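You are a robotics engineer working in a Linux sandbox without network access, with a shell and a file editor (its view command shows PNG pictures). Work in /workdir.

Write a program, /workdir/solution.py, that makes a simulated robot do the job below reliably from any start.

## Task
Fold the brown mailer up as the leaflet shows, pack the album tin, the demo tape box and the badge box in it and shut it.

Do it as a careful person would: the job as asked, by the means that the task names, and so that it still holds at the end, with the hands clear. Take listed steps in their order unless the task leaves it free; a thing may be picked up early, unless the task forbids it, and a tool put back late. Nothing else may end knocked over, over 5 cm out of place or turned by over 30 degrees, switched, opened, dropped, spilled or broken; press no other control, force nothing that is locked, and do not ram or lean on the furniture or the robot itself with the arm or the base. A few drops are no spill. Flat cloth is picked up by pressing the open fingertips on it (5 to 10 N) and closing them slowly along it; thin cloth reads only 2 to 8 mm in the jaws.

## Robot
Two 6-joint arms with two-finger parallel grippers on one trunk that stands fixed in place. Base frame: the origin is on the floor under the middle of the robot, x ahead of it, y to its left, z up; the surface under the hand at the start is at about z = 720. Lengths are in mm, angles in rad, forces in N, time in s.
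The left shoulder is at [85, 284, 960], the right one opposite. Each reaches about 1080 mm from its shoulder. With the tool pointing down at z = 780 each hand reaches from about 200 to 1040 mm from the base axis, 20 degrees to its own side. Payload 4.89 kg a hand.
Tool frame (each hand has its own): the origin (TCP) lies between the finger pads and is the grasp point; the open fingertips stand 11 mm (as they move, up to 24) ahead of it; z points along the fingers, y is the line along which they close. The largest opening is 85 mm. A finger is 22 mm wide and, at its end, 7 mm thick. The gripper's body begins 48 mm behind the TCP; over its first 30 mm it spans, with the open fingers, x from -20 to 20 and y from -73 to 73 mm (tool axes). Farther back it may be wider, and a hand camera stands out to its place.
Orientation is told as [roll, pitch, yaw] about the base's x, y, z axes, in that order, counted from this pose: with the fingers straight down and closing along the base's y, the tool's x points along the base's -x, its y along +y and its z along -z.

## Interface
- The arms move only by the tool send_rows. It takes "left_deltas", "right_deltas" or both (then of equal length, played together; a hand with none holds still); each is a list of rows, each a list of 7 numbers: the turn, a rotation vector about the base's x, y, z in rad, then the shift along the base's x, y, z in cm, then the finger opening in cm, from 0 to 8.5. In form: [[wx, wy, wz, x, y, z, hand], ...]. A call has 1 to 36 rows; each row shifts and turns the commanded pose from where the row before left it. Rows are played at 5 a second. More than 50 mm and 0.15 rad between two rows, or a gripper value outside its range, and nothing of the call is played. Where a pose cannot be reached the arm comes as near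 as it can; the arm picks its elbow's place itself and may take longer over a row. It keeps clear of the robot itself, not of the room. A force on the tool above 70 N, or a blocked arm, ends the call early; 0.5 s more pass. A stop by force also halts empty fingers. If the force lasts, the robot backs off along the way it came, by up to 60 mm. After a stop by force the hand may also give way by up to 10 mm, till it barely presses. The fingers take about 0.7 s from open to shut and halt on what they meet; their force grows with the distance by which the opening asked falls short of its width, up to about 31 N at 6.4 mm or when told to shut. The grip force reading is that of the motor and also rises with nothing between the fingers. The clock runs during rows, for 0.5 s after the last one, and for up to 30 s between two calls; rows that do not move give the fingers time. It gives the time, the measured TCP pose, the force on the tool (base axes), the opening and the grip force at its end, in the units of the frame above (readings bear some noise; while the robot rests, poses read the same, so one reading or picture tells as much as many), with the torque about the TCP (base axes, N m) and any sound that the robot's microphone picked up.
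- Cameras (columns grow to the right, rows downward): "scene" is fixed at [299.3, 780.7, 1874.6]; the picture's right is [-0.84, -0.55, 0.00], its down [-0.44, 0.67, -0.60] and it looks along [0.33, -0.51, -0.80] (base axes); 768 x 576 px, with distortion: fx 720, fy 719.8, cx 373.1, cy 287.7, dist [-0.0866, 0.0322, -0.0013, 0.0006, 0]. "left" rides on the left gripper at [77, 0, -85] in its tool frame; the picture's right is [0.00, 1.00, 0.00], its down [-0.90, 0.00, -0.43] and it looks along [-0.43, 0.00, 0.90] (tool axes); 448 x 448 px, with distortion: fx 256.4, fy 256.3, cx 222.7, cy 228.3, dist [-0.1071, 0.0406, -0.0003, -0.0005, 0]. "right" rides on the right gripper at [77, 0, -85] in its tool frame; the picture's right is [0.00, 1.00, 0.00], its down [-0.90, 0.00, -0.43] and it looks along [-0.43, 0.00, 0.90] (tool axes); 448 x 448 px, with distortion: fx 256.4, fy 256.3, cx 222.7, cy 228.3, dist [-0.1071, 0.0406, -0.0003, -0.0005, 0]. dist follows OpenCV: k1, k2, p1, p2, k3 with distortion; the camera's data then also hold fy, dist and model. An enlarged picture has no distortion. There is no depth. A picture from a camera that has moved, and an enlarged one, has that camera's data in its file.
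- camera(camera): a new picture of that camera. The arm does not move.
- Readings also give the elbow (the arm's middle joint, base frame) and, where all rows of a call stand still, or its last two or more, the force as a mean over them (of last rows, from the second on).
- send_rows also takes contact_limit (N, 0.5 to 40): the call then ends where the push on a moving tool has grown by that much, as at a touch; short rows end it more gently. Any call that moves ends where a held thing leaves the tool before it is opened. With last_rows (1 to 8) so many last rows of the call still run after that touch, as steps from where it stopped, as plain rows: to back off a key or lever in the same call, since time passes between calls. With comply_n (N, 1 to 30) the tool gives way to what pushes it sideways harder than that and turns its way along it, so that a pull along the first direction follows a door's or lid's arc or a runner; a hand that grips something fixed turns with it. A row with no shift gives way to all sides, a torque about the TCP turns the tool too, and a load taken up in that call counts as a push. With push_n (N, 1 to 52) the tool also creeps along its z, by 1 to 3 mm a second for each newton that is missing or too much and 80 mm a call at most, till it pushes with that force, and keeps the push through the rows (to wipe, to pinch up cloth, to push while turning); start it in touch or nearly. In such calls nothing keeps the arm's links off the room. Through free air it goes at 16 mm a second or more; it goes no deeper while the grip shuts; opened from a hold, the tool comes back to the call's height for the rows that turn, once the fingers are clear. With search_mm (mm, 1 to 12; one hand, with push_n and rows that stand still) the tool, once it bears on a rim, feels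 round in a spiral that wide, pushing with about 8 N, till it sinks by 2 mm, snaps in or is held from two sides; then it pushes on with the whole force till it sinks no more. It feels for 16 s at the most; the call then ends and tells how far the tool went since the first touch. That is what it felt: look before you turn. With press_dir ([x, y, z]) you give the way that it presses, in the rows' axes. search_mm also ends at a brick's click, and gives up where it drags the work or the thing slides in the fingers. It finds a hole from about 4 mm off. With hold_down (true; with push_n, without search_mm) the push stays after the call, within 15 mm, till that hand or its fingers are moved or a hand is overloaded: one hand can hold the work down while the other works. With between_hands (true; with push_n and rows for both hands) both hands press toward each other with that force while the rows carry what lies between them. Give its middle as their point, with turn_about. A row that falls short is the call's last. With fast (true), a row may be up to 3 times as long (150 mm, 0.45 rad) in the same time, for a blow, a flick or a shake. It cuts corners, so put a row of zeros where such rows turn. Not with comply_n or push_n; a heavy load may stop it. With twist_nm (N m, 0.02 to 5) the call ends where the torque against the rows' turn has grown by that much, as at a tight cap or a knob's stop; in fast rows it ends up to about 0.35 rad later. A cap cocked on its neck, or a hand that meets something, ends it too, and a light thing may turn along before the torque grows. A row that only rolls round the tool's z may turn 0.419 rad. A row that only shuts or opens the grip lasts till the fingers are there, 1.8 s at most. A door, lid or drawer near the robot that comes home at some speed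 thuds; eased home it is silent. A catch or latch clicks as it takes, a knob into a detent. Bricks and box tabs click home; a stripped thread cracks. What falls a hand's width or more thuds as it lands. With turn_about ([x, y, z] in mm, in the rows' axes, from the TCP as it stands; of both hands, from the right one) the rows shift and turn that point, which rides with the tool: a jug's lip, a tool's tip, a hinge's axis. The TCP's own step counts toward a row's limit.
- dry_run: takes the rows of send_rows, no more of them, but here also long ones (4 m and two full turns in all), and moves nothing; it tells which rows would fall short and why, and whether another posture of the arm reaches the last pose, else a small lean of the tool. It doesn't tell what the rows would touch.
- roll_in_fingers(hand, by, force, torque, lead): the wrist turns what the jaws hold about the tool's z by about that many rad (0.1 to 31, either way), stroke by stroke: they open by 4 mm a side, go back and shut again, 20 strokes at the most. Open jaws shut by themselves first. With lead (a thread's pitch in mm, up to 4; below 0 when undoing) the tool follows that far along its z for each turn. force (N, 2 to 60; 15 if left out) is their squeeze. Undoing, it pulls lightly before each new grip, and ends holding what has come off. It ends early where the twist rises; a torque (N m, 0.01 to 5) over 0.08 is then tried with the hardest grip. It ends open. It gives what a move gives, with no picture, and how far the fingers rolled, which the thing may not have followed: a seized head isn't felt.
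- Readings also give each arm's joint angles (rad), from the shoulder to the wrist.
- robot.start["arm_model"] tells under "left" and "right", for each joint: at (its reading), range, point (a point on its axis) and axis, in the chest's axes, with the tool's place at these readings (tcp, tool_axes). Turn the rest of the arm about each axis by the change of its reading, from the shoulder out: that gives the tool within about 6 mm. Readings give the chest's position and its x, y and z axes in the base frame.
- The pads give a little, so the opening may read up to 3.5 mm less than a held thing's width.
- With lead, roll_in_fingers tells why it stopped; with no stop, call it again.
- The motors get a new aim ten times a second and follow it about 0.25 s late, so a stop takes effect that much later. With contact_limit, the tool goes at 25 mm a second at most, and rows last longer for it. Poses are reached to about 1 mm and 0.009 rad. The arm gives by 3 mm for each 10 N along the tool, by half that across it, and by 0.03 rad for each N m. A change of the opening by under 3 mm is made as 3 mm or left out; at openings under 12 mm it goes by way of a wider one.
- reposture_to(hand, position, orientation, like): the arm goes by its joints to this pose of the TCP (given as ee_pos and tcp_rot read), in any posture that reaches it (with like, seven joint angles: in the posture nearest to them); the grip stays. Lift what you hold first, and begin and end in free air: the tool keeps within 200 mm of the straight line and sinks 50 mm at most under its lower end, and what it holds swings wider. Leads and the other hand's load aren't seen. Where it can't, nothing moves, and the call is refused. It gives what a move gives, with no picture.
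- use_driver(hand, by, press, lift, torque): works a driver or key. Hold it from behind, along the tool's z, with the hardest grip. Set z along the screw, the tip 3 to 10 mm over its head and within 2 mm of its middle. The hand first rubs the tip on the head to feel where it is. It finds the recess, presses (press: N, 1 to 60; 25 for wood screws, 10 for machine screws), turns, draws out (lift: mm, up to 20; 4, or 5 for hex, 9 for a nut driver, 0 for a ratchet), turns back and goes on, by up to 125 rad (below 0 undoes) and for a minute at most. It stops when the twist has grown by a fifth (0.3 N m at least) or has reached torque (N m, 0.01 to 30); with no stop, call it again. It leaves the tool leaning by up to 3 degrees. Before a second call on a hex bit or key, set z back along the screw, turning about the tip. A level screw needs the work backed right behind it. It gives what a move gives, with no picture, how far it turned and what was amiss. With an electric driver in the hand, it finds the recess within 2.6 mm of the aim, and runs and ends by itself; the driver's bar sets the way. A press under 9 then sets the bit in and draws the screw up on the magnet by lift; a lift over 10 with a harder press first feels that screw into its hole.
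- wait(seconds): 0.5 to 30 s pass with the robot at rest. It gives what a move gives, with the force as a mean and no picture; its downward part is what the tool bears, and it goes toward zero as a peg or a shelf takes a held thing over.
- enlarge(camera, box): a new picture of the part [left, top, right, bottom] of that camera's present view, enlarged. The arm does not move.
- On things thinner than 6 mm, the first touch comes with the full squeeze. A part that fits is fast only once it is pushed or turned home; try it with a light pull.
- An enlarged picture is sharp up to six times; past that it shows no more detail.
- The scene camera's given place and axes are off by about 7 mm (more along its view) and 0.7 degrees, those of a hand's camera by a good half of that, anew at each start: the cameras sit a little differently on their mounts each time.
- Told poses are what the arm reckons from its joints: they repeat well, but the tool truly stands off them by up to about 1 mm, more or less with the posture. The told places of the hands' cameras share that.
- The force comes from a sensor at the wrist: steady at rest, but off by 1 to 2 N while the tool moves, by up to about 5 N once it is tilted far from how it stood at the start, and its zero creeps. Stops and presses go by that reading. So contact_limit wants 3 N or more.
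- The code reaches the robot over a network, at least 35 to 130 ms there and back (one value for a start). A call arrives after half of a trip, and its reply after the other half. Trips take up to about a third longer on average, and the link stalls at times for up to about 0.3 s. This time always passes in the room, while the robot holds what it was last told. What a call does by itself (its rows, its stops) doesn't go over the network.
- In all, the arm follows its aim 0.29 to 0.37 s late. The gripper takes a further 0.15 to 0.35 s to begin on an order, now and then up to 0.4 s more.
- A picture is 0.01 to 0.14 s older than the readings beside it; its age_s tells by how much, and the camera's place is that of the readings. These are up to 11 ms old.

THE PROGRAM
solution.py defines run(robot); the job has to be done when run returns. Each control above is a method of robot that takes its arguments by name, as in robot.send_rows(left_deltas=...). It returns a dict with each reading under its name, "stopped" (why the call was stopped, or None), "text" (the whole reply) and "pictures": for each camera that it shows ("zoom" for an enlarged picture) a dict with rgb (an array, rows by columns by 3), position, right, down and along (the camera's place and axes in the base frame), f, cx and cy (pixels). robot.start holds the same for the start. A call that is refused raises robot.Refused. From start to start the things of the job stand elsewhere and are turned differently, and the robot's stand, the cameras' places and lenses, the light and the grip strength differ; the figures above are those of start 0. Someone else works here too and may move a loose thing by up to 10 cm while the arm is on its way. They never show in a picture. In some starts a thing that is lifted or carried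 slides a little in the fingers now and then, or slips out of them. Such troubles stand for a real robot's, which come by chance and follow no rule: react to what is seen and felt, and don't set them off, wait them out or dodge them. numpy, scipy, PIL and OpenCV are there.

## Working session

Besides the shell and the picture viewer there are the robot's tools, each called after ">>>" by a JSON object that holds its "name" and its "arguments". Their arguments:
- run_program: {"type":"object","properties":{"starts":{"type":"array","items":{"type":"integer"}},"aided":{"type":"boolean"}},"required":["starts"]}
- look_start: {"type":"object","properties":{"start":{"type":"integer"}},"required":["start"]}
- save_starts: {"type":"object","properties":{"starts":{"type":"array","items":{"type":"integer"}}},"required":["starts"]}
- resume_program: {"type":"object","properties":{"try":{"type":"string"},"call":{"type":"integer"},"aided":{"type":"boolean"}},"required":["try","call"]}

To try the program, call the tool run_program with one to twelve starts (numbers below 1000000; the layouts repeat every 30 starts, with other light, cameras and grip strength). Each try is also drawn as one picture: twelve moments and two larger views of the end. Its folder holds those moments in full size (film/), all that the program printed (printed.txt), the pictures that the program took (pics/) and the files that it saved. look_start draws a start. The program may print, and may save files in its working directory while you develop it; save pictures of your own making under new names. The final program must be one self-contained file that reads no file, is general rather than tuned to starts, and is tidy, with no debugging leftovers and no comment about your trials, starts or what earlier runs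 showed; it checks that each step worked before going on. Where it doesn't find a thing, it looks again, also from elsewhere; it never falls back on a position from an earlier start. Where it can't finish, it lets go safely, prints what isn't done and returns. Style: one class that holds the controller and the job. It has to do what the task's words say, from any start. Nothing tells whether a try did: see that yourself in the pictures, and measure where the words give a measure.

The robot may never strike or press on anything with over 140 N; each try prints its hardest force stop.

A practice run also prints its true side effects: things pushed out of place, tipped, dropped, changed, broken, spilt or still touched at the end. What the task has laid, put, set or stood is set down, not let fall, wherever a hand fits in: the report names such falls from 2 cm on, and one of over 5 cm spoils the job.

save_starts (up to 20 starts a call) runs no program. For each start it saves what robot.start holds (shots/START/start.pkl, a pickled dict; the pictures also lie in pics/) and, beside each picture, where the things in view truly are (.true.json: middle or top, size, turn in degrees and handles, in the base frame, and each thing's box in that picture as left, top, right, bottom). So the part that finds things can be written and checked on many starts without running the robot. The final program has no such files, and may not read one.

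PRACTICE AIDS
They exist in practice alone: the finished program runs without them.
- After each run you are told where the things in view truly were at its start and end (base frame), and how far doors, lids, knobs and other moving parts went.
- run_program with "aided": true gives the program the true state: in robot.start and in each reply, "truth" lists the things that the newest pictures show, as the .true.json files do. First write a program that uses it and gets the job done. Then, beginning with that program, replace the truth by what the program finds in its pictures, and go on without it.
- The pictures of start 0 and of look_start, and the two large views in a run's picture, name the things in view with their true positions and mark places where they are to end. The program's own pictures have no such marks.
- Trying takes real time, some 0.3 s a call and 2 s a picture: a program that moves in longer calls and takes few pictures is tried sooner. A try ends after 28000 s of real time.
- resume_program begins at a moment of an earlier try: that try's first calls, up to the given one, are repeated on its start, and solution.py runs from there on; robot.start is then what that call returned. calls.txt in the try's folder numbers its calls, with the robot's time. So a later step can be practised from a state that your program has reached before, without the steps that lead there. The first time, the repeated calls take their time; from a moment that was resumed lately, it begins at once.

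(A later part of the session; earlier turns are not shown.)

```bash
cd /workdir; ls; wc -l job.py dev.py
```

```text
base.py
dev.py
exp.py
exp_full.py
exp_lid.py
full.py
geo.py
job.py
job_036.py
job_042.py
job_043.py
job_044.py
job_047.py
last.sh
lay.py
lg.sh
log.txt
mk.sh
mock.py
mont.py
pics
runs
shots
side.py
solution.py
start0
t1.py
t10.py
t11.py
t12.py
t13.py
t14.py
t15.py
t2.py
t3.py
t4.py
t5.py
t6.py
t7.py
t8.py
t9.py
tmp
util.py
views.py
vis.py
 1025 job.py
   72 dev.py
 1097 total
```

```bash
cd /workdir; sed -n 1,420p job.py
```

```text
"""Folds the brown mailer, packs the three things in it and shuts it.

Poses are 4 x 4 matrices, lengths are in mm and angles in degrees. The mailer's frame has its origin on the table under
the middle of the base, X toward the right side wall and Y toward the lid.
"""
import re
from itertools import product

import cv2
import numpy as np
from scipy.optimize import least_squares
from scipy.spatial.transform import Rotation

HANDS = ("left", "right")
SIDE = {"left": -1, "right": 1}
OTHER = {"left": "right", "right": "left"}
ARM_FOOT = {"left": np.array([60, 420, 960]), "right": np.array([60, -420, 960])}
CAMERA = (77, 0, -85)
FINGERS = np.array([(0, 330), (70, 325), (95, 275), (125, 262), (145, 275), (140, 340), (125, 392), (323, 392),
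                    (308, 340), (303, 275), (323, 262), (353, 275), (378, 325), (448, 330), (448, 448), (0, 448)])
EX, EY, EZ = np.eye(3)
DOWN = np.diag([-1.0, 1.0, -1.0])
TABLE = 720.0
ITEMS = {"album tin": (89, 53), "demo tape box": (75, 56), "badge box": (66, 46)}
ITEM_HEIGHT = 16
# Colours, lit and shaded, as log(red / green) and log(green / blue). The last one does not occur in the box.
TINTS = (("album tin", -0.3, -0.35), ("demo tape box", -0.05, 1.0), ("demo tape box", 0.35, 1.35), ("badge box", 1.0, 0.25),
         ("ball", -0.6, 0.5), ("card", 0.12, 0.45), ("card", 0.5, 0.6), ("table", 0.42, 0.35), ("white", 0, 0))
HALF_BLANK = [(10, -132.7), (90, -132.7), (122, -127.8), (147, -114.3), (147, -62), (166.4, -62), (172.7, -58), (245, -55.5),
              (245, 55.5), (172.7, 58), (166.4, 62), (147, 62), (147, 114.3), (122, 127.8), (90, 130.3), (92, 136.6),
              (103, 140.1), (113, 146.6), (123, 155.6), (135, 168.6), (145.8, 185.6), (145.8, 223.6), (82.2, 247.6),
              (77, 254), (77, 300), (71, 315), (56, 321), (0, 321)]


# Geometry

def sin(deg):
    return np.sin(np.radians(deg))


def cos(deg):
    return np.cos(np.radians(deg))


def unit(v):
    v = np.asarray(v, float)
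    return v / np.linalg.norm(v)


def rigid(R=np.eye(3), p=(0, 0, 0)):
    T = np.eye(4)
    T[:3, :3], T[:3, 3] = R, p
    return T


def shift(x=0.0, y=0.0, z=0.0):
    return rigid(p=(x, y, z))


def turn(axis, deg, about=(0, 0, 0)):
    R = Rotation.from_rotvec(unit(axis) * np.radians(deg)).as_matrix()
    return rigid(R, np.asarray(about, float) - R @ about)


def on_table(x, y, yaw):
    return shift(x, y, TABLE) @ turn(EZ, yaw)


def apply(T, points):
    return np.asarray(points, float) @ T[:3, :3].T + T[:3, 3]


def within(T, points):
    """The points in the frame T."""
    return apply(np.linalg.inv(T), points)


def delta(A, B):
    """Rotation vector (rad) and shift that take pose A to pose B."""
    return np.r_[Rotation.from_matrix(B[:3, :3] @ A[:3, :3].T).as_rotvec(), B[:3, 3] - A[:3, 3]]


def between(A, B, part):
    d = delta(A, B) * part
    return rigid(Rotation.from_rotvec(d[:3]).as_matrix() @ A[:3, :3], A[:3, 3] + d[3:])


def near(A, B, distance, angle):
    d = delta(A, B)
    return np.linalg.norm(d[3:]) < distance and np.degrees(np.linalg.norm(d[:3])) < angle


def box_gap(points, middle, half):
    """Distance of each point from an upright box."""
    return np.linalg.norm(np.maximum(np.abs(points - np.asarray(middle)) - half, 0), axis=-1)


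# The hands

def tool(point, z, x, at=(0, 0, 0)):
    """Tool pose with its z and (roughly) its x as given and its own point `at` on `point`."""
    z = unit(z)
    y = unit(np.cross(z, x))
    R = np.c_[np.cross(y, z), y, z]
    return rigid(R, np.asarray(point, float) - R @ at)


def reach(opening):
    """How far the fingertips stand ahead of the TCP."""
    return np.sqrt(57 ** 2 - (opening / 2 - 5.5) ** 2) - 32.8


def poke(point, normal, z, x):
    """Pose of the shut fingertips, lying against a plane at `point` from the side of its `normal`."""
    T = tool(point, z, x, (0, 0, reach(0)))
    n = T[:3, :3].T @ normal
    return shift(*(np.asarray(normal) * (11 * abs(n[0]) + 7 * abs(n[1])))) @ T


def posture(hand, T):
    """How far the arm is stretched (817 is straight) and how far the wrist is rolled at this pose."""
    wrist = T[:3, 3] - 242 * T[:3, 2] - ARM_FOOT[hand]
    heading = np.arctan2(wrist[1], wrist[0]) - SIDE[hand] * np.arcsin(min(1, 134 / np.hypot(*wrist[:2])))
    out = np.array([np.cos(heading), np.sin(heading), 0])
    link = unit(np.cross(T[:3, 2], np.cross(EZ, out)))
    wrist -= 100 * link
    return np.hypot(wrist @ out, wrist[2]), np.degrees(np.arctan2(link @ T[:3, 1], -link @ T[:3, 0]))


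def viewpoint(hand, target, heading, height):
    """An upright pose within reach from which the hand's camera looks along `heading` at `target`."""
    ahead = np.array([cos(heading), sin(heading), 0])
    T = tool(np.array([*target[:2], TABLE + height]) - 0.3 * height * ahead, -EZ, -ahead, CAMERA)
    while posture(hand, T)[0] > 790:
        T = shift(*(10 * unit(ARM_FOOT[hand] - T[:3, 3]))) @ T
    return T


# The mailer's panels, each as the turn from where it lies in the flat blank

def front(angle):
    return turn(-EX, angle, (0, -61.3, 1.5))


def back(angle):
    return turn(EX, angle, (0, 61.3, 1.5))


def ear(wall, side, angle):
    return wall @ turn((0, -side, 0), angle, (90 * side, 0, 1.5))


def lid(wall, lean):
    return back(wall) @ turn(EX, lean - wall, (0, 133.6, 1.5))


def flap(lean, angle):
    return lid(89, lean) @ turn(EX, angle, (0, 254, 1.5))


# Pictures

def edges(line, height, spacing=4):
    """Points with the directions toward the card, along a line that has the card on its left and its mirror image."""
    found = []
    for a, b in zip(line, line[1:]):
        a, b = np.array([*a, height]), np.array([*b, height])
        count = int(np.linalg.norm(b - a) / spacing)
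        found += [(a + (b - a) * (k + 0.5) / count, np.cross(EZ, unit(b - a))) for k in range(count)]
    return np.vstack([found, np.array(found) * (-1, 1, 1)])


BLANK = edges(HALF_BLANK, 3)
RIM = np.vstack([edges([(14, -62.3), (84, -62.3)], 73, 2), edges([(87, -58.3), (93, -58.3)], 76, 0.4),
                 edges([(94.3, -56), (94.3, 56)], 76, 2), edges([(85.2, 56), (85.2, -56)], 76, 2)])
FLAT_WINGS = edges(HALF_BLANK[15:20], 3, 2)
SHUT_LID = edges([(82.3, -55), (82.3, 20)], 76, 2)


def mounted(view, error):
    """The view corrected for its camera's mount: three turns and three shifts in the camera's own axes."""
    axes = Rotation.from_rotvec(np.radians(error[:3])).as_matrix() @ view["told axes"]
    return dict(view, axes=axes, place=view["position"] + error[3:] @ view["told axes"])


def sample(view, points):
    """The picture's lightness at a grid of points, NaN where they do not show."""
    q = (points - view["place"]) @ view["axes"].T
    xy = q[..., :2] / np.maximum(q[..., 2:], 1)
    r2 = np.minimum((xy ** 2).sum(-1, keepdims=True), 2)
    pixels = xy * (1 + view["dist"][0] * r2 + view["dist"][1] * r2 ** 2) * view["f"] + (view["cx"], view["cy"])
    return cv2.remap(view["rgb"][..., 1], np.float32(pixels), None, cv2.INTER_LINEAR, borderValue=np.nan)


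def land(view, rays, height):
    """Where rays, given in the camera's axes, come down to that height over the table."""
    rays = rays @ view["axes"]
    return view["place"] + rays * ((TABLE + height - view["place"][2]) / rays[:, 2])[:, None]


def search(view, model, guess, spread, turns, step):
    """The pose within `spread` and `turns` of the guess at which most of the model lies on edges in the picture."""
    size, span = int(np.linalg.norm(model[:, 0, :2], axis=1).max() / step) + 2, int(spread / step)
    x, y = np.meshgrid(*[np.arange(-size - span, size + span + 1) * step] * 2)
    top = np.log(sample(view, apply(guess, np.dstack([x, y, np.full(x.shape, model[:, 0, 2].mean())]))))
    slope = np.nan_to_num(np.dstack(np.gradient(top)[::-1]))
    slope = cv2.GaussianBlur(slope / (np.linalg.norm(slope, axis=2, keepdims=True) + 0.15), None, 1.0)
    best = (-np.inf,)
    for angle in range(-turns, turns + 1, 3):
        turned = apply(turn(EZ, angle), model)[..., :2]
        pattern = np.zeros((2 * size + 1, 2 * size + 1, 2), np.float32)
        column, row = np.round(turned[:, 0] / step + size).astype(int).T
        np.add.at(pattern, (row, column), turned[:, 1])
        _, score, _, at = cv2.minMaxLoc(cv2.matchTemplate(slope, pattern, cv2.TM_CCORR))
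        if score > best[0]:
            best = (score, guess @ shift(*((np.array(at) - span) * step)) @ turn(EZ, angle))
    return best[1]


def trace(view, model, pose, width):
    """The model's points whose edge shows within `width`, the rays to those edges, and how many points are in view."""
    offsets = np.arange(-width - 2, width + 2.1, 0.25)
    points = apply(pose, model[:, :1] + offsets[:, None] * model[:, 1:])
    profile = sample(view, points)
    seen = np.isfinite(profile).all(1)
    profile = np.nan_to_num(profile)
    rise = cv2.GaussianBlur(profile[:, 8:] - profile[:, :-8], (9, 1), 0)
    rows, peak = np.arange(len(model)), rise.argmax(1)
    good = seen & (peak > 3) & (peak < rise.shape[1] - 4) & (rise[rows, peak] > 0.1 * profile[rows, peak])
    return model[good], (points[rows, peak + 4][good] - view["place"]) @ view["axes"].T, int(seen.sum())


def shows(view, model, pose):
    """Whether most of the model's edges show at that pose."""
    return len(trace(view, model, pose, 2.5)[0]) > 0.65 * len(model)


def patches(view, name, height, tints=TINTS):
    """The rectangles around the patches of that colour, taken to lie at `height`: their poses and sides."""
    tint = np.nan_to_num(-np.diff(np.log(cv2.GaussianBlur(view["rgb"], (3, 3), 0))), nan=0.4)
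    nearest = np.linalg.norm(tint[:, :, None] - [t[1:] for t in tints], axis=3).argmin(2)
    patch = cv2.morphologyEx(np.uint8([t[0] == name for t in tints])[nearest], cv2.MORPH_CLOSE, np.ones((3, 3)))
    lens = np.array([[view["f"], 0, view["cx"]], [0, view["f"], view["cy"]], [0, 0, 1]])
    for contour in cv2.findContours(patch, cv2.RETR_EXTERNAL, cv2.CHAIN_APPROX_NONE)[0]:
        if cv2.contourArea(contour) > 60:
            rays = cv2.undistortPoints(np.float64(contour), lens, np.array(view["dist"]))[:, 0]
            points = land(view, np.c_[rays, np.ones(len(rays))], height)
            middle, sides, angle = cv2.minAreaRect(np.float32(points[:, :2]))
            yield on_table(*middle, angle + 90 * (sides[0] < sides[1])), np.sort(sides)[::-1]


def spot(view, name, height=ITEM_HEIGHT / 2):
    """The pose of that item, with its middle at that height, if the picture shows all of it."""
    best = (14, None)
    for pose, sides in patches(view, name, height):
        eye = within(pose, view["place"]) - height * EZ
        error = np.abs(sides - ITEMS[name] - ITEM_HEIGHT * np.abs(eye[:2]) / eye[2]).max()
        if error < best[0]:
            best = (error, pose)
    return best[1]


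def inside(view, name, box, level):
    """Whether the picture shows that item in the box, on top of `level` others."""
    return any(np.all(np.abs(within(box, pose[:3, 3])[:2]) < (70, 45)) and np.prod(sides) > 0.4 * np.prod(ITEMS[name])
               for pose, sides in patches(view, name, (level + 1) * ITEM_HEIGHT, TINTS[:-1]))


class Job:
    def __init__(self, robot):
        self.robot = robot
        self.last = robot.start
        self.pose = {h: self.measured(h) for h in HANDS}
        self.grip = {h: min(85.0, self.last[h + "_width"]) for h in HANDS}
        self.mount = {h: np.zeros(6) for h in HANDS}
        self.box = on_table(720, 200, -90)  # the mailer; until it is seen, only where the search begins
        self.hold = None  # the holding hand in the mailer's frame
        self.edge = None  # x of the table's front edge
        self.items = {}
        self.ball = None
        self.clicks = 0

    def run(self):
        steps = (("laying the blank ready", self.lay_out), ("the front and back walls", self.fold_walls),
                 ("the side walls", self.fold_sides), ("packing", self.pack_all),
                 ("the lid's flap and wings", self.fold_lid), ("shutting the lid", self.shut))
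        for k, (_, step) in enumerate(steps):
            try:
                step()
            except (RuntimeError, self.robot.Refused) as trouble:
                print(f"Stopped: {trouble}. Not done: {', '.join(name for name, _ in steps[k:])}.")
                return self.withdraw()
        print("The mailer is folded, packed and shut.")

    # Moving

    def note(self, reply):
        self.last = reply
        self.clicks += str(reply.get("heard")).count("click")
        return reply

    def measured(self, hand):
        R = Rotation.from_euler("xyz", self.last[hand + "_tcp_rot"]).as_matrix()
        return rigid(R @ DOWN, self.last[hand + "_ee_pos"])

    def move(self, paths, step=45.0, spin=0.14, **options):
        """Plays {hand: [(pose, opening), ...]}, None for what stays. Tells whether a touch ended it."""
        track = {h: [(self.pose[h], self.grip[h])] for h in paths}
        for k in range(max(len(path) for path in paths.values())):
            legs = {}
            for h, path in paths.items():
                (A, g0), (B, g1) = track[h][-1], path[k] if k < len(path) else (None, None)
                legs[h] = (A, A if B is None else B, g0, g0 if g1 is None else g1)
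            lengths = [np.linalg.norm(delta(A, B).reshape(2, 3), axis=1) / (spin, step) for A, B, _, _ in legs.values()]
            n = max(1, int(np.ceil(np.max(lengths) - 1e-6)))
            for h, (A, B, g0, g1) in legs.items():
                track[h] += [(between(A, B, i / n), g0 + (g1 - g0) * i / n) for i in range(1, n + 1)]
        count = len(next(iter(track.values())))
        for first in range(1, count, 36):
            rows = {h + "_deltas": [] for h in paths}
            for h in paths:
                for T, opening in track[h][first:first + 36]:
                    row = delta(self.pose[h], T)
                    rows[h + "_deltas"].append([float(v) for v in (*row[:3], *(row[3:] / 10), opening / 10)])
                    self.pose[h], self.grip[h] = T, opening
            stopped = self.note(self.robot.send_rows(**rows, **options))["stopped"]
            if stopped:
                self.pose.update({h: self.measured(h) for h in paths})
                row = re.search(r"row (\d+)", stopped)
                if "left the tool" in stopped and row:
                    rest = min(first + int(row.group(1)) - 1, count - 1)
                    return self.move({h: track[h][rest:] for h in paths}, step, spin, **options)
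                if "contact_limit" not in options:
                    raise RuntimeError(stopped)
                return True
        for h in paths:
            self.need(near(self.measured(h), self.pose[h], 35, 20), f"the {h} arm does not get where it should")
        return False

    def go(self, hand, *path, **options):
        return self.move({hand: list(path)}, **options)

    def fly(self, hand, *path):
        """A move that ends in free air, where the reading tells the commanded pose again, which every touch upsets."""
        self.go(hand, *path, (None, None), (None, None))
        self.pose[hand] = self.measured(hand)

    def lift(self, hand, height):
        self.fly(hand, (shift(z=height) @ self.pose[hand], None))

    def travel(self, hand, goal, opening=None, height=0):
        """Moves over to `goal`, no lower than `height` on the way, rolling the wrist the way that its range allows."""
        ends = [shift(z=max(0, TABLE + height - T[2, 3])) @ T for T in (self.pose[hand], goal)]
        rolls = [posture(hand, T)[1] for T in ends]
        plain = [T @ turn(EZ, -roll) for T, roll in zip(ends, rolls)]
        way = [between(*plain, k) @ turn(EZ, np.interp(k, (0, 1), rolls)) for k in (0.25, 0.5, 0.75)]
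        self.fly(hand, *[(T, opening) for T in (ends[0], *way, ends[1], goal)])

    def rest(self, hand, opening=None, height=0):
        """Takes the hand to its waiting place beside the mailer."""
        self.travel(hand, self.box @ tool((SIDE[hand] * 235, -50, 170), -EZ, -EY), opening, height)

    def pinch(self, hand, thickness):
        """Shuts the fingers and tells whether they hold something that thick."""
        self.go(hand, (None, 0))
        self.log(f"pinch {hand} {self.last[hand + '_width']} {self.last[hand + '_finger_force']}")
        return self.holds(hand, thickness)

    def holds(self, hand, thickness):
        return max(1.0, thickness - 4) < self.last[hand + "_width"] < thickness + 4

    def let_go(self, hand, opening=30, away=60):
        self.go(hand, (None, opening))
        self.fly(hand, (self.pose[hand] @ shift(z=-away), None))

    def carry(self, box):
        """The holding hand's waypoint that puts the mailer at `box`."""
        return box @ self.hold, None

    def withdraw(self):
        """Puts down what an upright hand carries, opens both hands and takes them clear."""
        for hand in HANDS:
            try:
                self.pose[hand] = self.measured(hand)
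                if self.grip[hand] == 0 and self.last[hand + "_width"] > 30:
                    self.go(hand, (shift(z=TABLE - self.pose[hand][2, 3]) @ self.pose[hand], None), contact_limit=4)
                self.let_go(hand, min(85, self.last[hand + "_width"] + 50), 90)
            except (RuntimeError, self.robot.Refused) as trouble:
                print(f"The {hand} hand may not be clear: {trouble}.")

    @staticmethod
    def need(worked, complaint):
        if not worked:
            raise RuntimeError(complaint)

    def insist(self, complaint, step, *arguments):
        """Repeats a step till it tells that it has worked."""
        self.need(any(step(*arguments) for _ in range(3)), complaint)

    # Looking

    def look(self, hand):
        """A picture from the hand's camera, with the open fingers blanked out."""
        view = dict(self.robot.camera(camera=hand)["pictures"][hand], hand=hand)
        view["rgb"] = cv2.fillPoly(np.float32(view["rgb"]) + 8, [FINGERS], (np.nan,) * 3)
        view["told axes"] = np.array([view["right"], view["down"], view["along"]])
        return mounted(view, self.mount[hand])

    def look_from(self, hand, pose, height=0):
        self.travel(hand, pose, 85, height)
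        return self.look(hand)

    def match(self, views, model, pose, calibrate=False, share=0.45):
        """Fits the model's edges to the pictures, if asked with the cameras' mounts. None where they do not agree."""
        mount = np.r_[self.mount["left"], self.mount["right"]]
        doubt = np.tile(np.repeat((0.3, 2.5), 3), 2)

        def corrected(view, mounts):
            return mounted(view, mounts.reshape(2, 6)[HANDS.index(view["hand"])])
```

```bash
cd /workdir; sed -n 420,740p job.py
```

```text
        def gaps(x):
            T = pose @ shift(*x[:2]) @ turn(EZ, x[2])
            return [((within(T, land(corrected(view, x[3:] if calibrate else mount), rays, points[:, 0, 2])) - points[:, 0])
                     * points[:, 1]).sum(1) for view, (points, rays, _) in zip(views, traces)]

        for width in (14, 8, 4, 3) if calibrate else (6, 4, 3) if mount.any() else (14, 8):
            traces = [trace(corrected(view, mount), model, pose, width) for view in views]
            x = least_squares(lambda x: np.r_[np.concatenate(gaps(x)), x[:3] / 50, x[3:] / doubt[:len(x) - 3]],
                              np.r_[0, 0, 0, mount][:15 if calibrate else 3], loss="soft_l1", f_scale=width / 6).x
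            agreeing = [int(np.sum(np.abs(gap) < width / 2)) for gap in gaps(x)]
            pose = pose @ shift(*x[:2]) @ turn(EZ, x[2])
            mount = x[3:] if calibrate else mount
        self.seen_pose(pose, f"{agreeing}/{[t[2] for t in traces]}" + (f" {mount.round(1)}" if calibrate else ""))
        if sum(agreeing) < 50 or any(count < share * seen for count, (_, _, seen) in zip(agreeing, traces)):
            return None
        self.mount = dict(zip(HANDS, mount.reshape(2, 6)))
        return pose

    def locate(self, views, model, spread=130, turns=45, step=3):
        """Takes the mailer's pose from the pictures and tells whether they show it."""
        pose = self.match(views, model, search(views[0], model, self.box, spread, turns, step))
        if pose is not None:
            self.box = pose
        return pose is not None

    def note_things(self, view):
        for name in ITEMS:
            pose = spot(view, name)
            if pose is not None:
                self.items[name] = pose
        for pose, sides in patches(view, "ball", 35):
            if 25 < sides[0] < 75:
                self.ball = pose[:3, 3]

    def find_blank(self):
        for target in (apply(self.box, (0, 60, 0)), (700, 50), (700, 350), (750, -150)):
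            if self.locate([self.look_from("left", viewpoint("left", target, 0, 400), 200)], BLANK, 220, 180, 4):
                return
        raise RuntimeError("the mailer is not to be seen")

    def calibrate(self):
        """Looks at the flat blank from several sides, which tells its pose and how the cameras sit on the hands."""
        for _ in range(3):
            middle = apply(self.box, (0, 50, 0))
            views = [self.look_from("left", viewpoint("left", middle, *way), 200) for way in ((-100, 300), (0, 400), (90, 330))]
            self.travel("left", tool((560, 480, TABLE + 250), -EZ, -EX))
            views += [self.look_from("right", viewpoint("right", middle, *way), 180) for way in ((10, 270), (105, 330))]
            self.travel("right", viewpoint("right", (760, -120), 0, 400))
            pose = self.match(views, BLANK, self.box, calibrate=True)
            if pose is not None:
                self.box = pose
                return
            self.find_blank()
        raise RuntimeError("the pictures of the blank do not agree")

    def survey(self, names):
        """Looks over the right part of the table till these items have been seen."""
        targets = [self.items.pop(name)[:3, 3] for name in names if name in self.items]
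        for target, heading in product((*targets, (760, -120), (930, -50), (720, -300), (800, 100)), (0, 50)):
            self.note_things(self.look_from("right", viewpoint("right", target, heading, 400), 290))
            if all(name in self.items for name in names):
                return True
        return False

    def find_box(self):
        """Finds the folded box by its rim, from above with the left hand. Gives the picture."""
        for x, y, height in ((0, 45, 290), (0, 30, 340), (-70, 45, 340), (70, 45, 340)):
            view = self.look_from("left", self.box @ tool((x, y, height), -EZ, -EY), 290)
            if self.locate([view], RIM, step=2):
                return view
        raise RuntimeError("the box is not to be seen")

    # Laying the blank at the table's edge

    def lay_out(self):
        self.travel("right", viewpoint("right", (700, -250), 0, 400), 85, 250)
        self.find_blank()
        self.calibrate()
        self.survey(ITEMS)
        self.feel_edge()
        stumbles = 0
        for _ in range(12):
            self.find_blank()
            plan = self.plan_slide()
            if not self.arrived(plan):
                stumbles += self.slide_blank(plan, 1.2 - min(stumbles, 2))
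            elif self.hold_base():
                return
            self.travel("right", viewpoint("right", (700, -150), 0, 300), 85, 120)
        raise RuntimeError("the blank does not come to the table's edge")

    def feel_edge(self):
        def tip(x, height):
            return tool((x, -200, TABLE + height), -EZ, -EX, (11, 0, reach(0))), 0

        self.travel("right", *tip(385, 80))
        self.go("right", tip(385, -10))
        self.need(self.go("right", tip(680, -10), step=20, contact_limit=5), "the table's edge is not to be felt")
        self.edge = self.pose["right"][0, 3] + 11
        self.log(f"edge {self.edge:.0f}")
        self.go("right", tip(self.edge - 45, -10), tip(self.edge - 45, 150))

    def item_gap(self, points):
        """How near the points come to any item that lies on the table."""
        return min([box_gap(within(pose, points), (0, 0, 0), (*np.divide(ITEMS[name], 2), ITEM_HEIGHT)).min()
                    for name, pose in self.items.items()], default=100)

    def plan_slide(self):
        """The blank's way, clear of the items, to a place where its front wall hangs over the table's edge."""
        x = np.clip(665, self.edge + 64, self.edge + 88)
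        plans = []
        for y, swerve in product(range(235, 326, 10), (0, 25, 50)):
            way = self.slide_path(on_table(x, y, -90), swerve)
            crowding = sum(max(0, 10 - self.item_gap(apply(T, BLANK[::3, 0]))) for T in way[1:])
            plans.append((abs(y - 255) + swerve / 2 + 8 * crowding - 30 * self.arrived(way), way))
        return min(plans, key=lambda plan: plan[0])[1]

    def arrived(self, way):
        return near(self.box, way[-1], 13, 3.5)

    def slide_path(self, goal, swerve=0):
        """A way to `goal` that may swerve to the left. A long turn is made farther in, where both arms reach it well."""
        angle = np.degrees(abs(delta(self.box, goal)[2]))
        start, end, inner = self.box[:3, 3], goal[:3, 3], goal[:3, 3] + (690 - goal[0, 3], -40, 0)
        knots, places = ((0, 20 / angle, 1 - 35 / angle, 1), (start, inner, inner, end)) if angle > 56 else ((0, 1), (start, end))
        return [shift(y=swerve * sin(180 * part))
                @ rigid(between(self.box, goal, part)[:3, :3], [np.interp(part, knots, axis) for axis in np.transpose(places)])
                for part in np.linspace(0, 1, int(10 + angle / 8))]

    def choose_cage(self, plan):
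        """Two opposite inner corners of the blank and as much of its way as the arms reach, else a way to a nearer place."""
        ways = ((plan, 0), (self.slide_path(rigid(self.box[:3, :3], (680, 200, TABLE))), 50))
        best = (-np.inf,)
        for x, y, (stretch, strain), (way, detour) in product((-154, 154), (73, -73), ((890, 0), (913, 15)), ways):
            spots = {h: -SIDE[h] * np.array([x, y, 0]) for h in HANDS}
            count = 0
            for T in way:
                at = {h: apply(T, spots[h]) for h in HANDS}
                if at["left"][1] < at["right"][1] - 70 or any(np.hypot(*(at[h] - ARM_FOOT[h])[:2]) > stretch for h in HANDS):
                    break
                count += 1
            cramped = self.item_gap(apply(self.box, [spot + 12 * np.sign(spot) for spot in spots.values()])) < 16
            score = count - strain - detour - 30 * cramped
            if count > 1 and score > best[0]:
                best = (score, spots, way[:count])
        self.need(len(best) > 1, "the blank lies out of reach")
        return best[1:]

    def slide_blank(self, plan, depth):
        """Cages the flat blank between the fingertips and slides it along the plan. Tells whether they stumbled."""
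        spots, way = self.choose_cage(plan)
        halfway = way[len(way) // 2]
        facing = {h: min(-EY, EY, key=lambda x: abs(posture(h, halfway @ tool(spots[h], -EZ, x))[1])) for h in HANDS}

        def floor(hand):
            """The fingertips graze the table, unless they have to come back on to it over its edge."""
            x = np.array([apply(T, spots[hand])[0] for T in way]) - self.edge
            return 1.5 if np.any((x[:-1] < -4) & (x[1:] > np.maximum(x[:-1], -20))) else -depth

        def tip(hand, T, gap, height=0):
            point = spots[hand] + np.sign(spots[hand]) * gap + (floor(hand) + height) * EZ
            return T @ tool(point, -EZ, facing[hand], (0, 0, reach(0))), 0

        if not self.stays([self.look_from(h, tip(h, way[0], 9, 90)[0], 120) for h in HANDS]):
            return False
        self.move({h: [tip(h, way[0], 9, 90)] * 3 + [tip(h, way[0], 9, 9)] for h in HANDS})
        self.move({h: [tip(h, way[0], 9)] * 2 for h in HANDS}, step=5)
        self.log("caged")
        stumbled = self.move({h: [*[tip(h, T, 3) for T in way], tip(h, way[-1], 7)] for h in HANDS}, 8, 0.05, contact_limit=20)
        self.log("slid")
        self.move({h: [(shift(z=90) @ self.pose[h], 0)] for h in HANDS})
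        self.box = self.box if stumbled else way[-1]
        return stumbled

    def stays(self, views):
        """Whether the flat blank still lies as it was seen."""
        pose = self.match(views, BLANK, self.box, share=0.3)
        return pose is not None and near(self.box, pose, 6, 2.5)

    def hold_base(self):
        """Presses the base down with the left hand and tells whether the blank has stayed in its place."""
        self.rest("right", 85, 120)
        self.press_base()
        if self.stays([self.look("right")]):
            return True
        self.lift("left", 130)
        return False

    def press_base(self):
        hold = self.box @ poke((20, 30, 3), EZ, (0, -sin(28), -cos(28)), -EY)
        self.travel("left", shift(z=60) @ hold, 0)
        self.go("left", (shift(z=3) @ hold, 0))
        self.go("left", *[(None, None)] * 5, push_n=20, press_dir=[0, 0, -1], hold_down=True)
        self.pose["left"] = self.measured("left")
        self.log("pressed")

    # The walls

    def fold_walls(self):
        for _ in range(3):
            if not self.fold_front():
                self.lift("left", 60)
                self.press_base()
                continue
            self.hold = front(84) @ tool((50, -116, 1.5), (-sin(25), cos(25), 0), EX)
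            self.fly("right", (self.box @ self.hold @ shift(z=-55), 40))
            self.go("right", self.carry(self.box))
            if self.pinch("right", 3):
                return self.fold_back()
            self.let_go("right")
        raise RuntimeError("the front wall does not stand")

    def fold_front(self):
        """Scoops up the overhanging front wall and bends it far over, so that it springs back upright. Tells whether it did."""
        def stick(angle, radius=58, off=(0, 0, 0)):
            T = front(angle)
            return self.box @ shift(*off) @ poke(apply(T, (32, -61.3 - radius, 0)), -T[:3, 2], (0, sin(40), -cos(40)), -EY), 0

        self.fly("right", stick(-5, 68, (160, -35, 50)), stick(-5, 68, (100, -35, 0)), stick(-5, 68, (0, -35, 0)))
        self.go("right", stick(-2, 68), step=12)
        self.go("right", *[stick(a, np.interp(a, (0, 70), (68, 57))) for a in range(8, 129, 12)])
        stopped = self.go("right", *[stick(a) for a in (*range(132, 184, 3), 183)], contact_limit=40)
        self.log("front")
        self.go("right", *[stick(a) for a in range(165, 64, -20)], stick(55, 58, (25, 0, 50)))
        self.log("rest")
        return not stopped

    def fold_back(self):
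        """Bends the back wall far over by the lid's wing, then holds it upright by the lid's corner."""
        def rolled(deg):
            return self.box @ turn(EY, deg, (147, 0, 0))

        def wing(wall, lean, roll=0, at=(-124, 208), skew=0):
            return rolled(roll) @ lid(wall, lean) @ tool((*at, 1.5), (cos(skew), -sin(skew), 0), EY), None

        self.lift("left", 130)
        ready = wing(0, 0, 22)[0] @ shift(z=-60)
        self.fly("left", (self.box @ tool((-170, 120, 200), (1, 0, -1), (1, 0, 1)), 70), (shift(z=30) @ ready, 70))
        self.go("right", self.carry(rolled(22)), spin=0.08)
        self.log("rolled")
        self.go("left", (ready, 70), wing(0, 0, 22))
        self.need(self.pinch("left", 3), "the lid's wing is not in the fingers")
        way = [(a, np.interp(a, (0, 80, 140), (0, 80, 98)), np.interp(a, (10, 80), (22, 0))) for a in range(10, 141, 10)]
        self.move({"left": [wing(*w) for w in way], "right": [self.carry(rolled(w[2])) for w in way]})
        self.log("back")
        self.go("left", wing(125, 92), wing(110, 86), wing(92, 82))
        self.go("left", (None, 18))
        self.go("left", wing(92, 82, 0, (-112, 240), 8), wing(92, 82, 0, (-80, 250), 12))
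        self.need(self.pinch("left", 3), "the lid is not in the fingers")
        self.go("left", (shift(z=-8) @ self.pose["left"], None), step=2, contact_limit=4)
        self.hold = np.linalg.inv(self.box) @ self.pose["left"]
        self.let_go("right")
        self.log("level")

    def fold_sides(self):
        self.fly("right", (self.box @ tool((200, -20, 130), (-cos(40), 0, -sin(40)), -EY), 0))
        self.fold_ears("right")
        self.push_front("right")
        self.fold_side("right", 147)
        self.hold = self.astride("right", 45)
        self.need(self.pinch("right", 9), "the right wall is not in the fingers")
        self.let_go("left")
        self.fly("left", (self.box @ tool((-230, 60, 130), (cos(40), 0, -sin(40)), -EY), 0))
        self.fold_ears("left")
        self.fold_side("left", 95)
        self.lift("left", 85)
        self.rest("left", 85)
        x = max(self.box[0, 3], self.edge + 85)
        place = on_table(x, min(self.box[1, 3], ARM_FOOT["right"][1] + np.sqrt(890 ** 2 - (x - ARM_FOOT["right"][0]) ** 2)), -90)
        self.go("right", self.carry(shift(z=1) @ place), self.carry(place), step=10)
        self.box = place
        self.let_go("right", 20, 85)

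    def fold_ears(self, hand):
        """Bends both ears of a side far over. The first front ear takes more, as its wall still gives way."""
        s = SIDE[hand]

        def stick(angle, off=(0, 0, 0)):
            T = ear(wall, s, angle)
            radius, height = np.interp(angle, (0, 60), (48, 42)), np.interp(angle, (-60, 70), (25, 17))
            skew = np.interp(angle, (-60, 90), (-20, 20))
            z = (-s * cos(40) * cos(skew), row * cos(40) * sin(skew), -sin(40))
            point = apply(T, (s * (90 + radius), row * (61.3 + height), 0))
            return self.box @ shift(*off) @ poke(point, -T[:3, 2], z, -EY), 0

        for wall, row, most in ((back(90), 1, 172), (front(83), -1, 180 + 6 * s)):
            self.go(hand, stick(-60, (s * 70, row * 25, 25)), stick(-60, (0, row * 12, 0)),
                    *[stick(a) for a in (-50, -25, 0, 20, 40, 60, 80, 100, 120, 135, 150, 160, most - 5, most, most)])
            self.log("ear")
            self.go(hand, *[stick(a) for a in (145, 120, 95, 70)], stick(70, (s * 70, 0, 25)))
            self.log("ear rest")

    def push_front(self, hand):
        """Sets the front wall upright again, which bending its ear has pulled out."""
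        def stick(angle, off=(0, 0, 0)):
            T = front(angle)
            z = (-0.5 * SIDE[hand], 0.5, -0.7)
            return self.box @ shift(*off) @ poke(apply(T, (SIDE[hand] * 60, -120, 0)), -T[:3, 2], z, -EY), 0

        clear = stick(60, (SIDE[hand] * 70, 0, 30))
        self.fly(hand, clear, *[stick(a) for a in (60, 80, 94, 94, 60)], clear)
        self.log("front rest")

    def fold_side(self, hand, pivot):
        """Lifts the side flap, rolls it over the ears between the two fingertips and seats it."""
        s, holder = SIDE[hand], OTHER[hand]

        def jaws(out, height, slope, opening):
            """The edge of the fingertip that works the inner wall at that place, the tool sloping inward."""
            T = tool((s * out, 0, height), (-s * cos(slope), 0, -sin(slope)), -EY)
            upper = np.sign(T[:3, 1] @ (-s, 0, 1))
            return self.box @ T @ shift(0, -upper * opening / 2, -reach(opening)), opening

        def wedge(bend):
            """One fingertip on the outer wall and one on the inner wall, which is bent over by `bend`."""
            inner = np.array([93.2, 74.7]) + 6.3 * np.array([-sin(bend / 2), cos(bend / 2)])
            inner += np.interp(bend, (80, 140), (46, 60)) * np.array([-sin(bend), cos(bend)])
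            inner += 1.5 * np.array([cos(bend), sin(bend)])
            inner[1] = max(inner[1], np.interp(bend, (156, 180), (19, 22)))
            span = inner - (94.7, np.interp(bend, (0, 80, 140, 160, 180), (43, 27, 15, 16, 21.5)))
```

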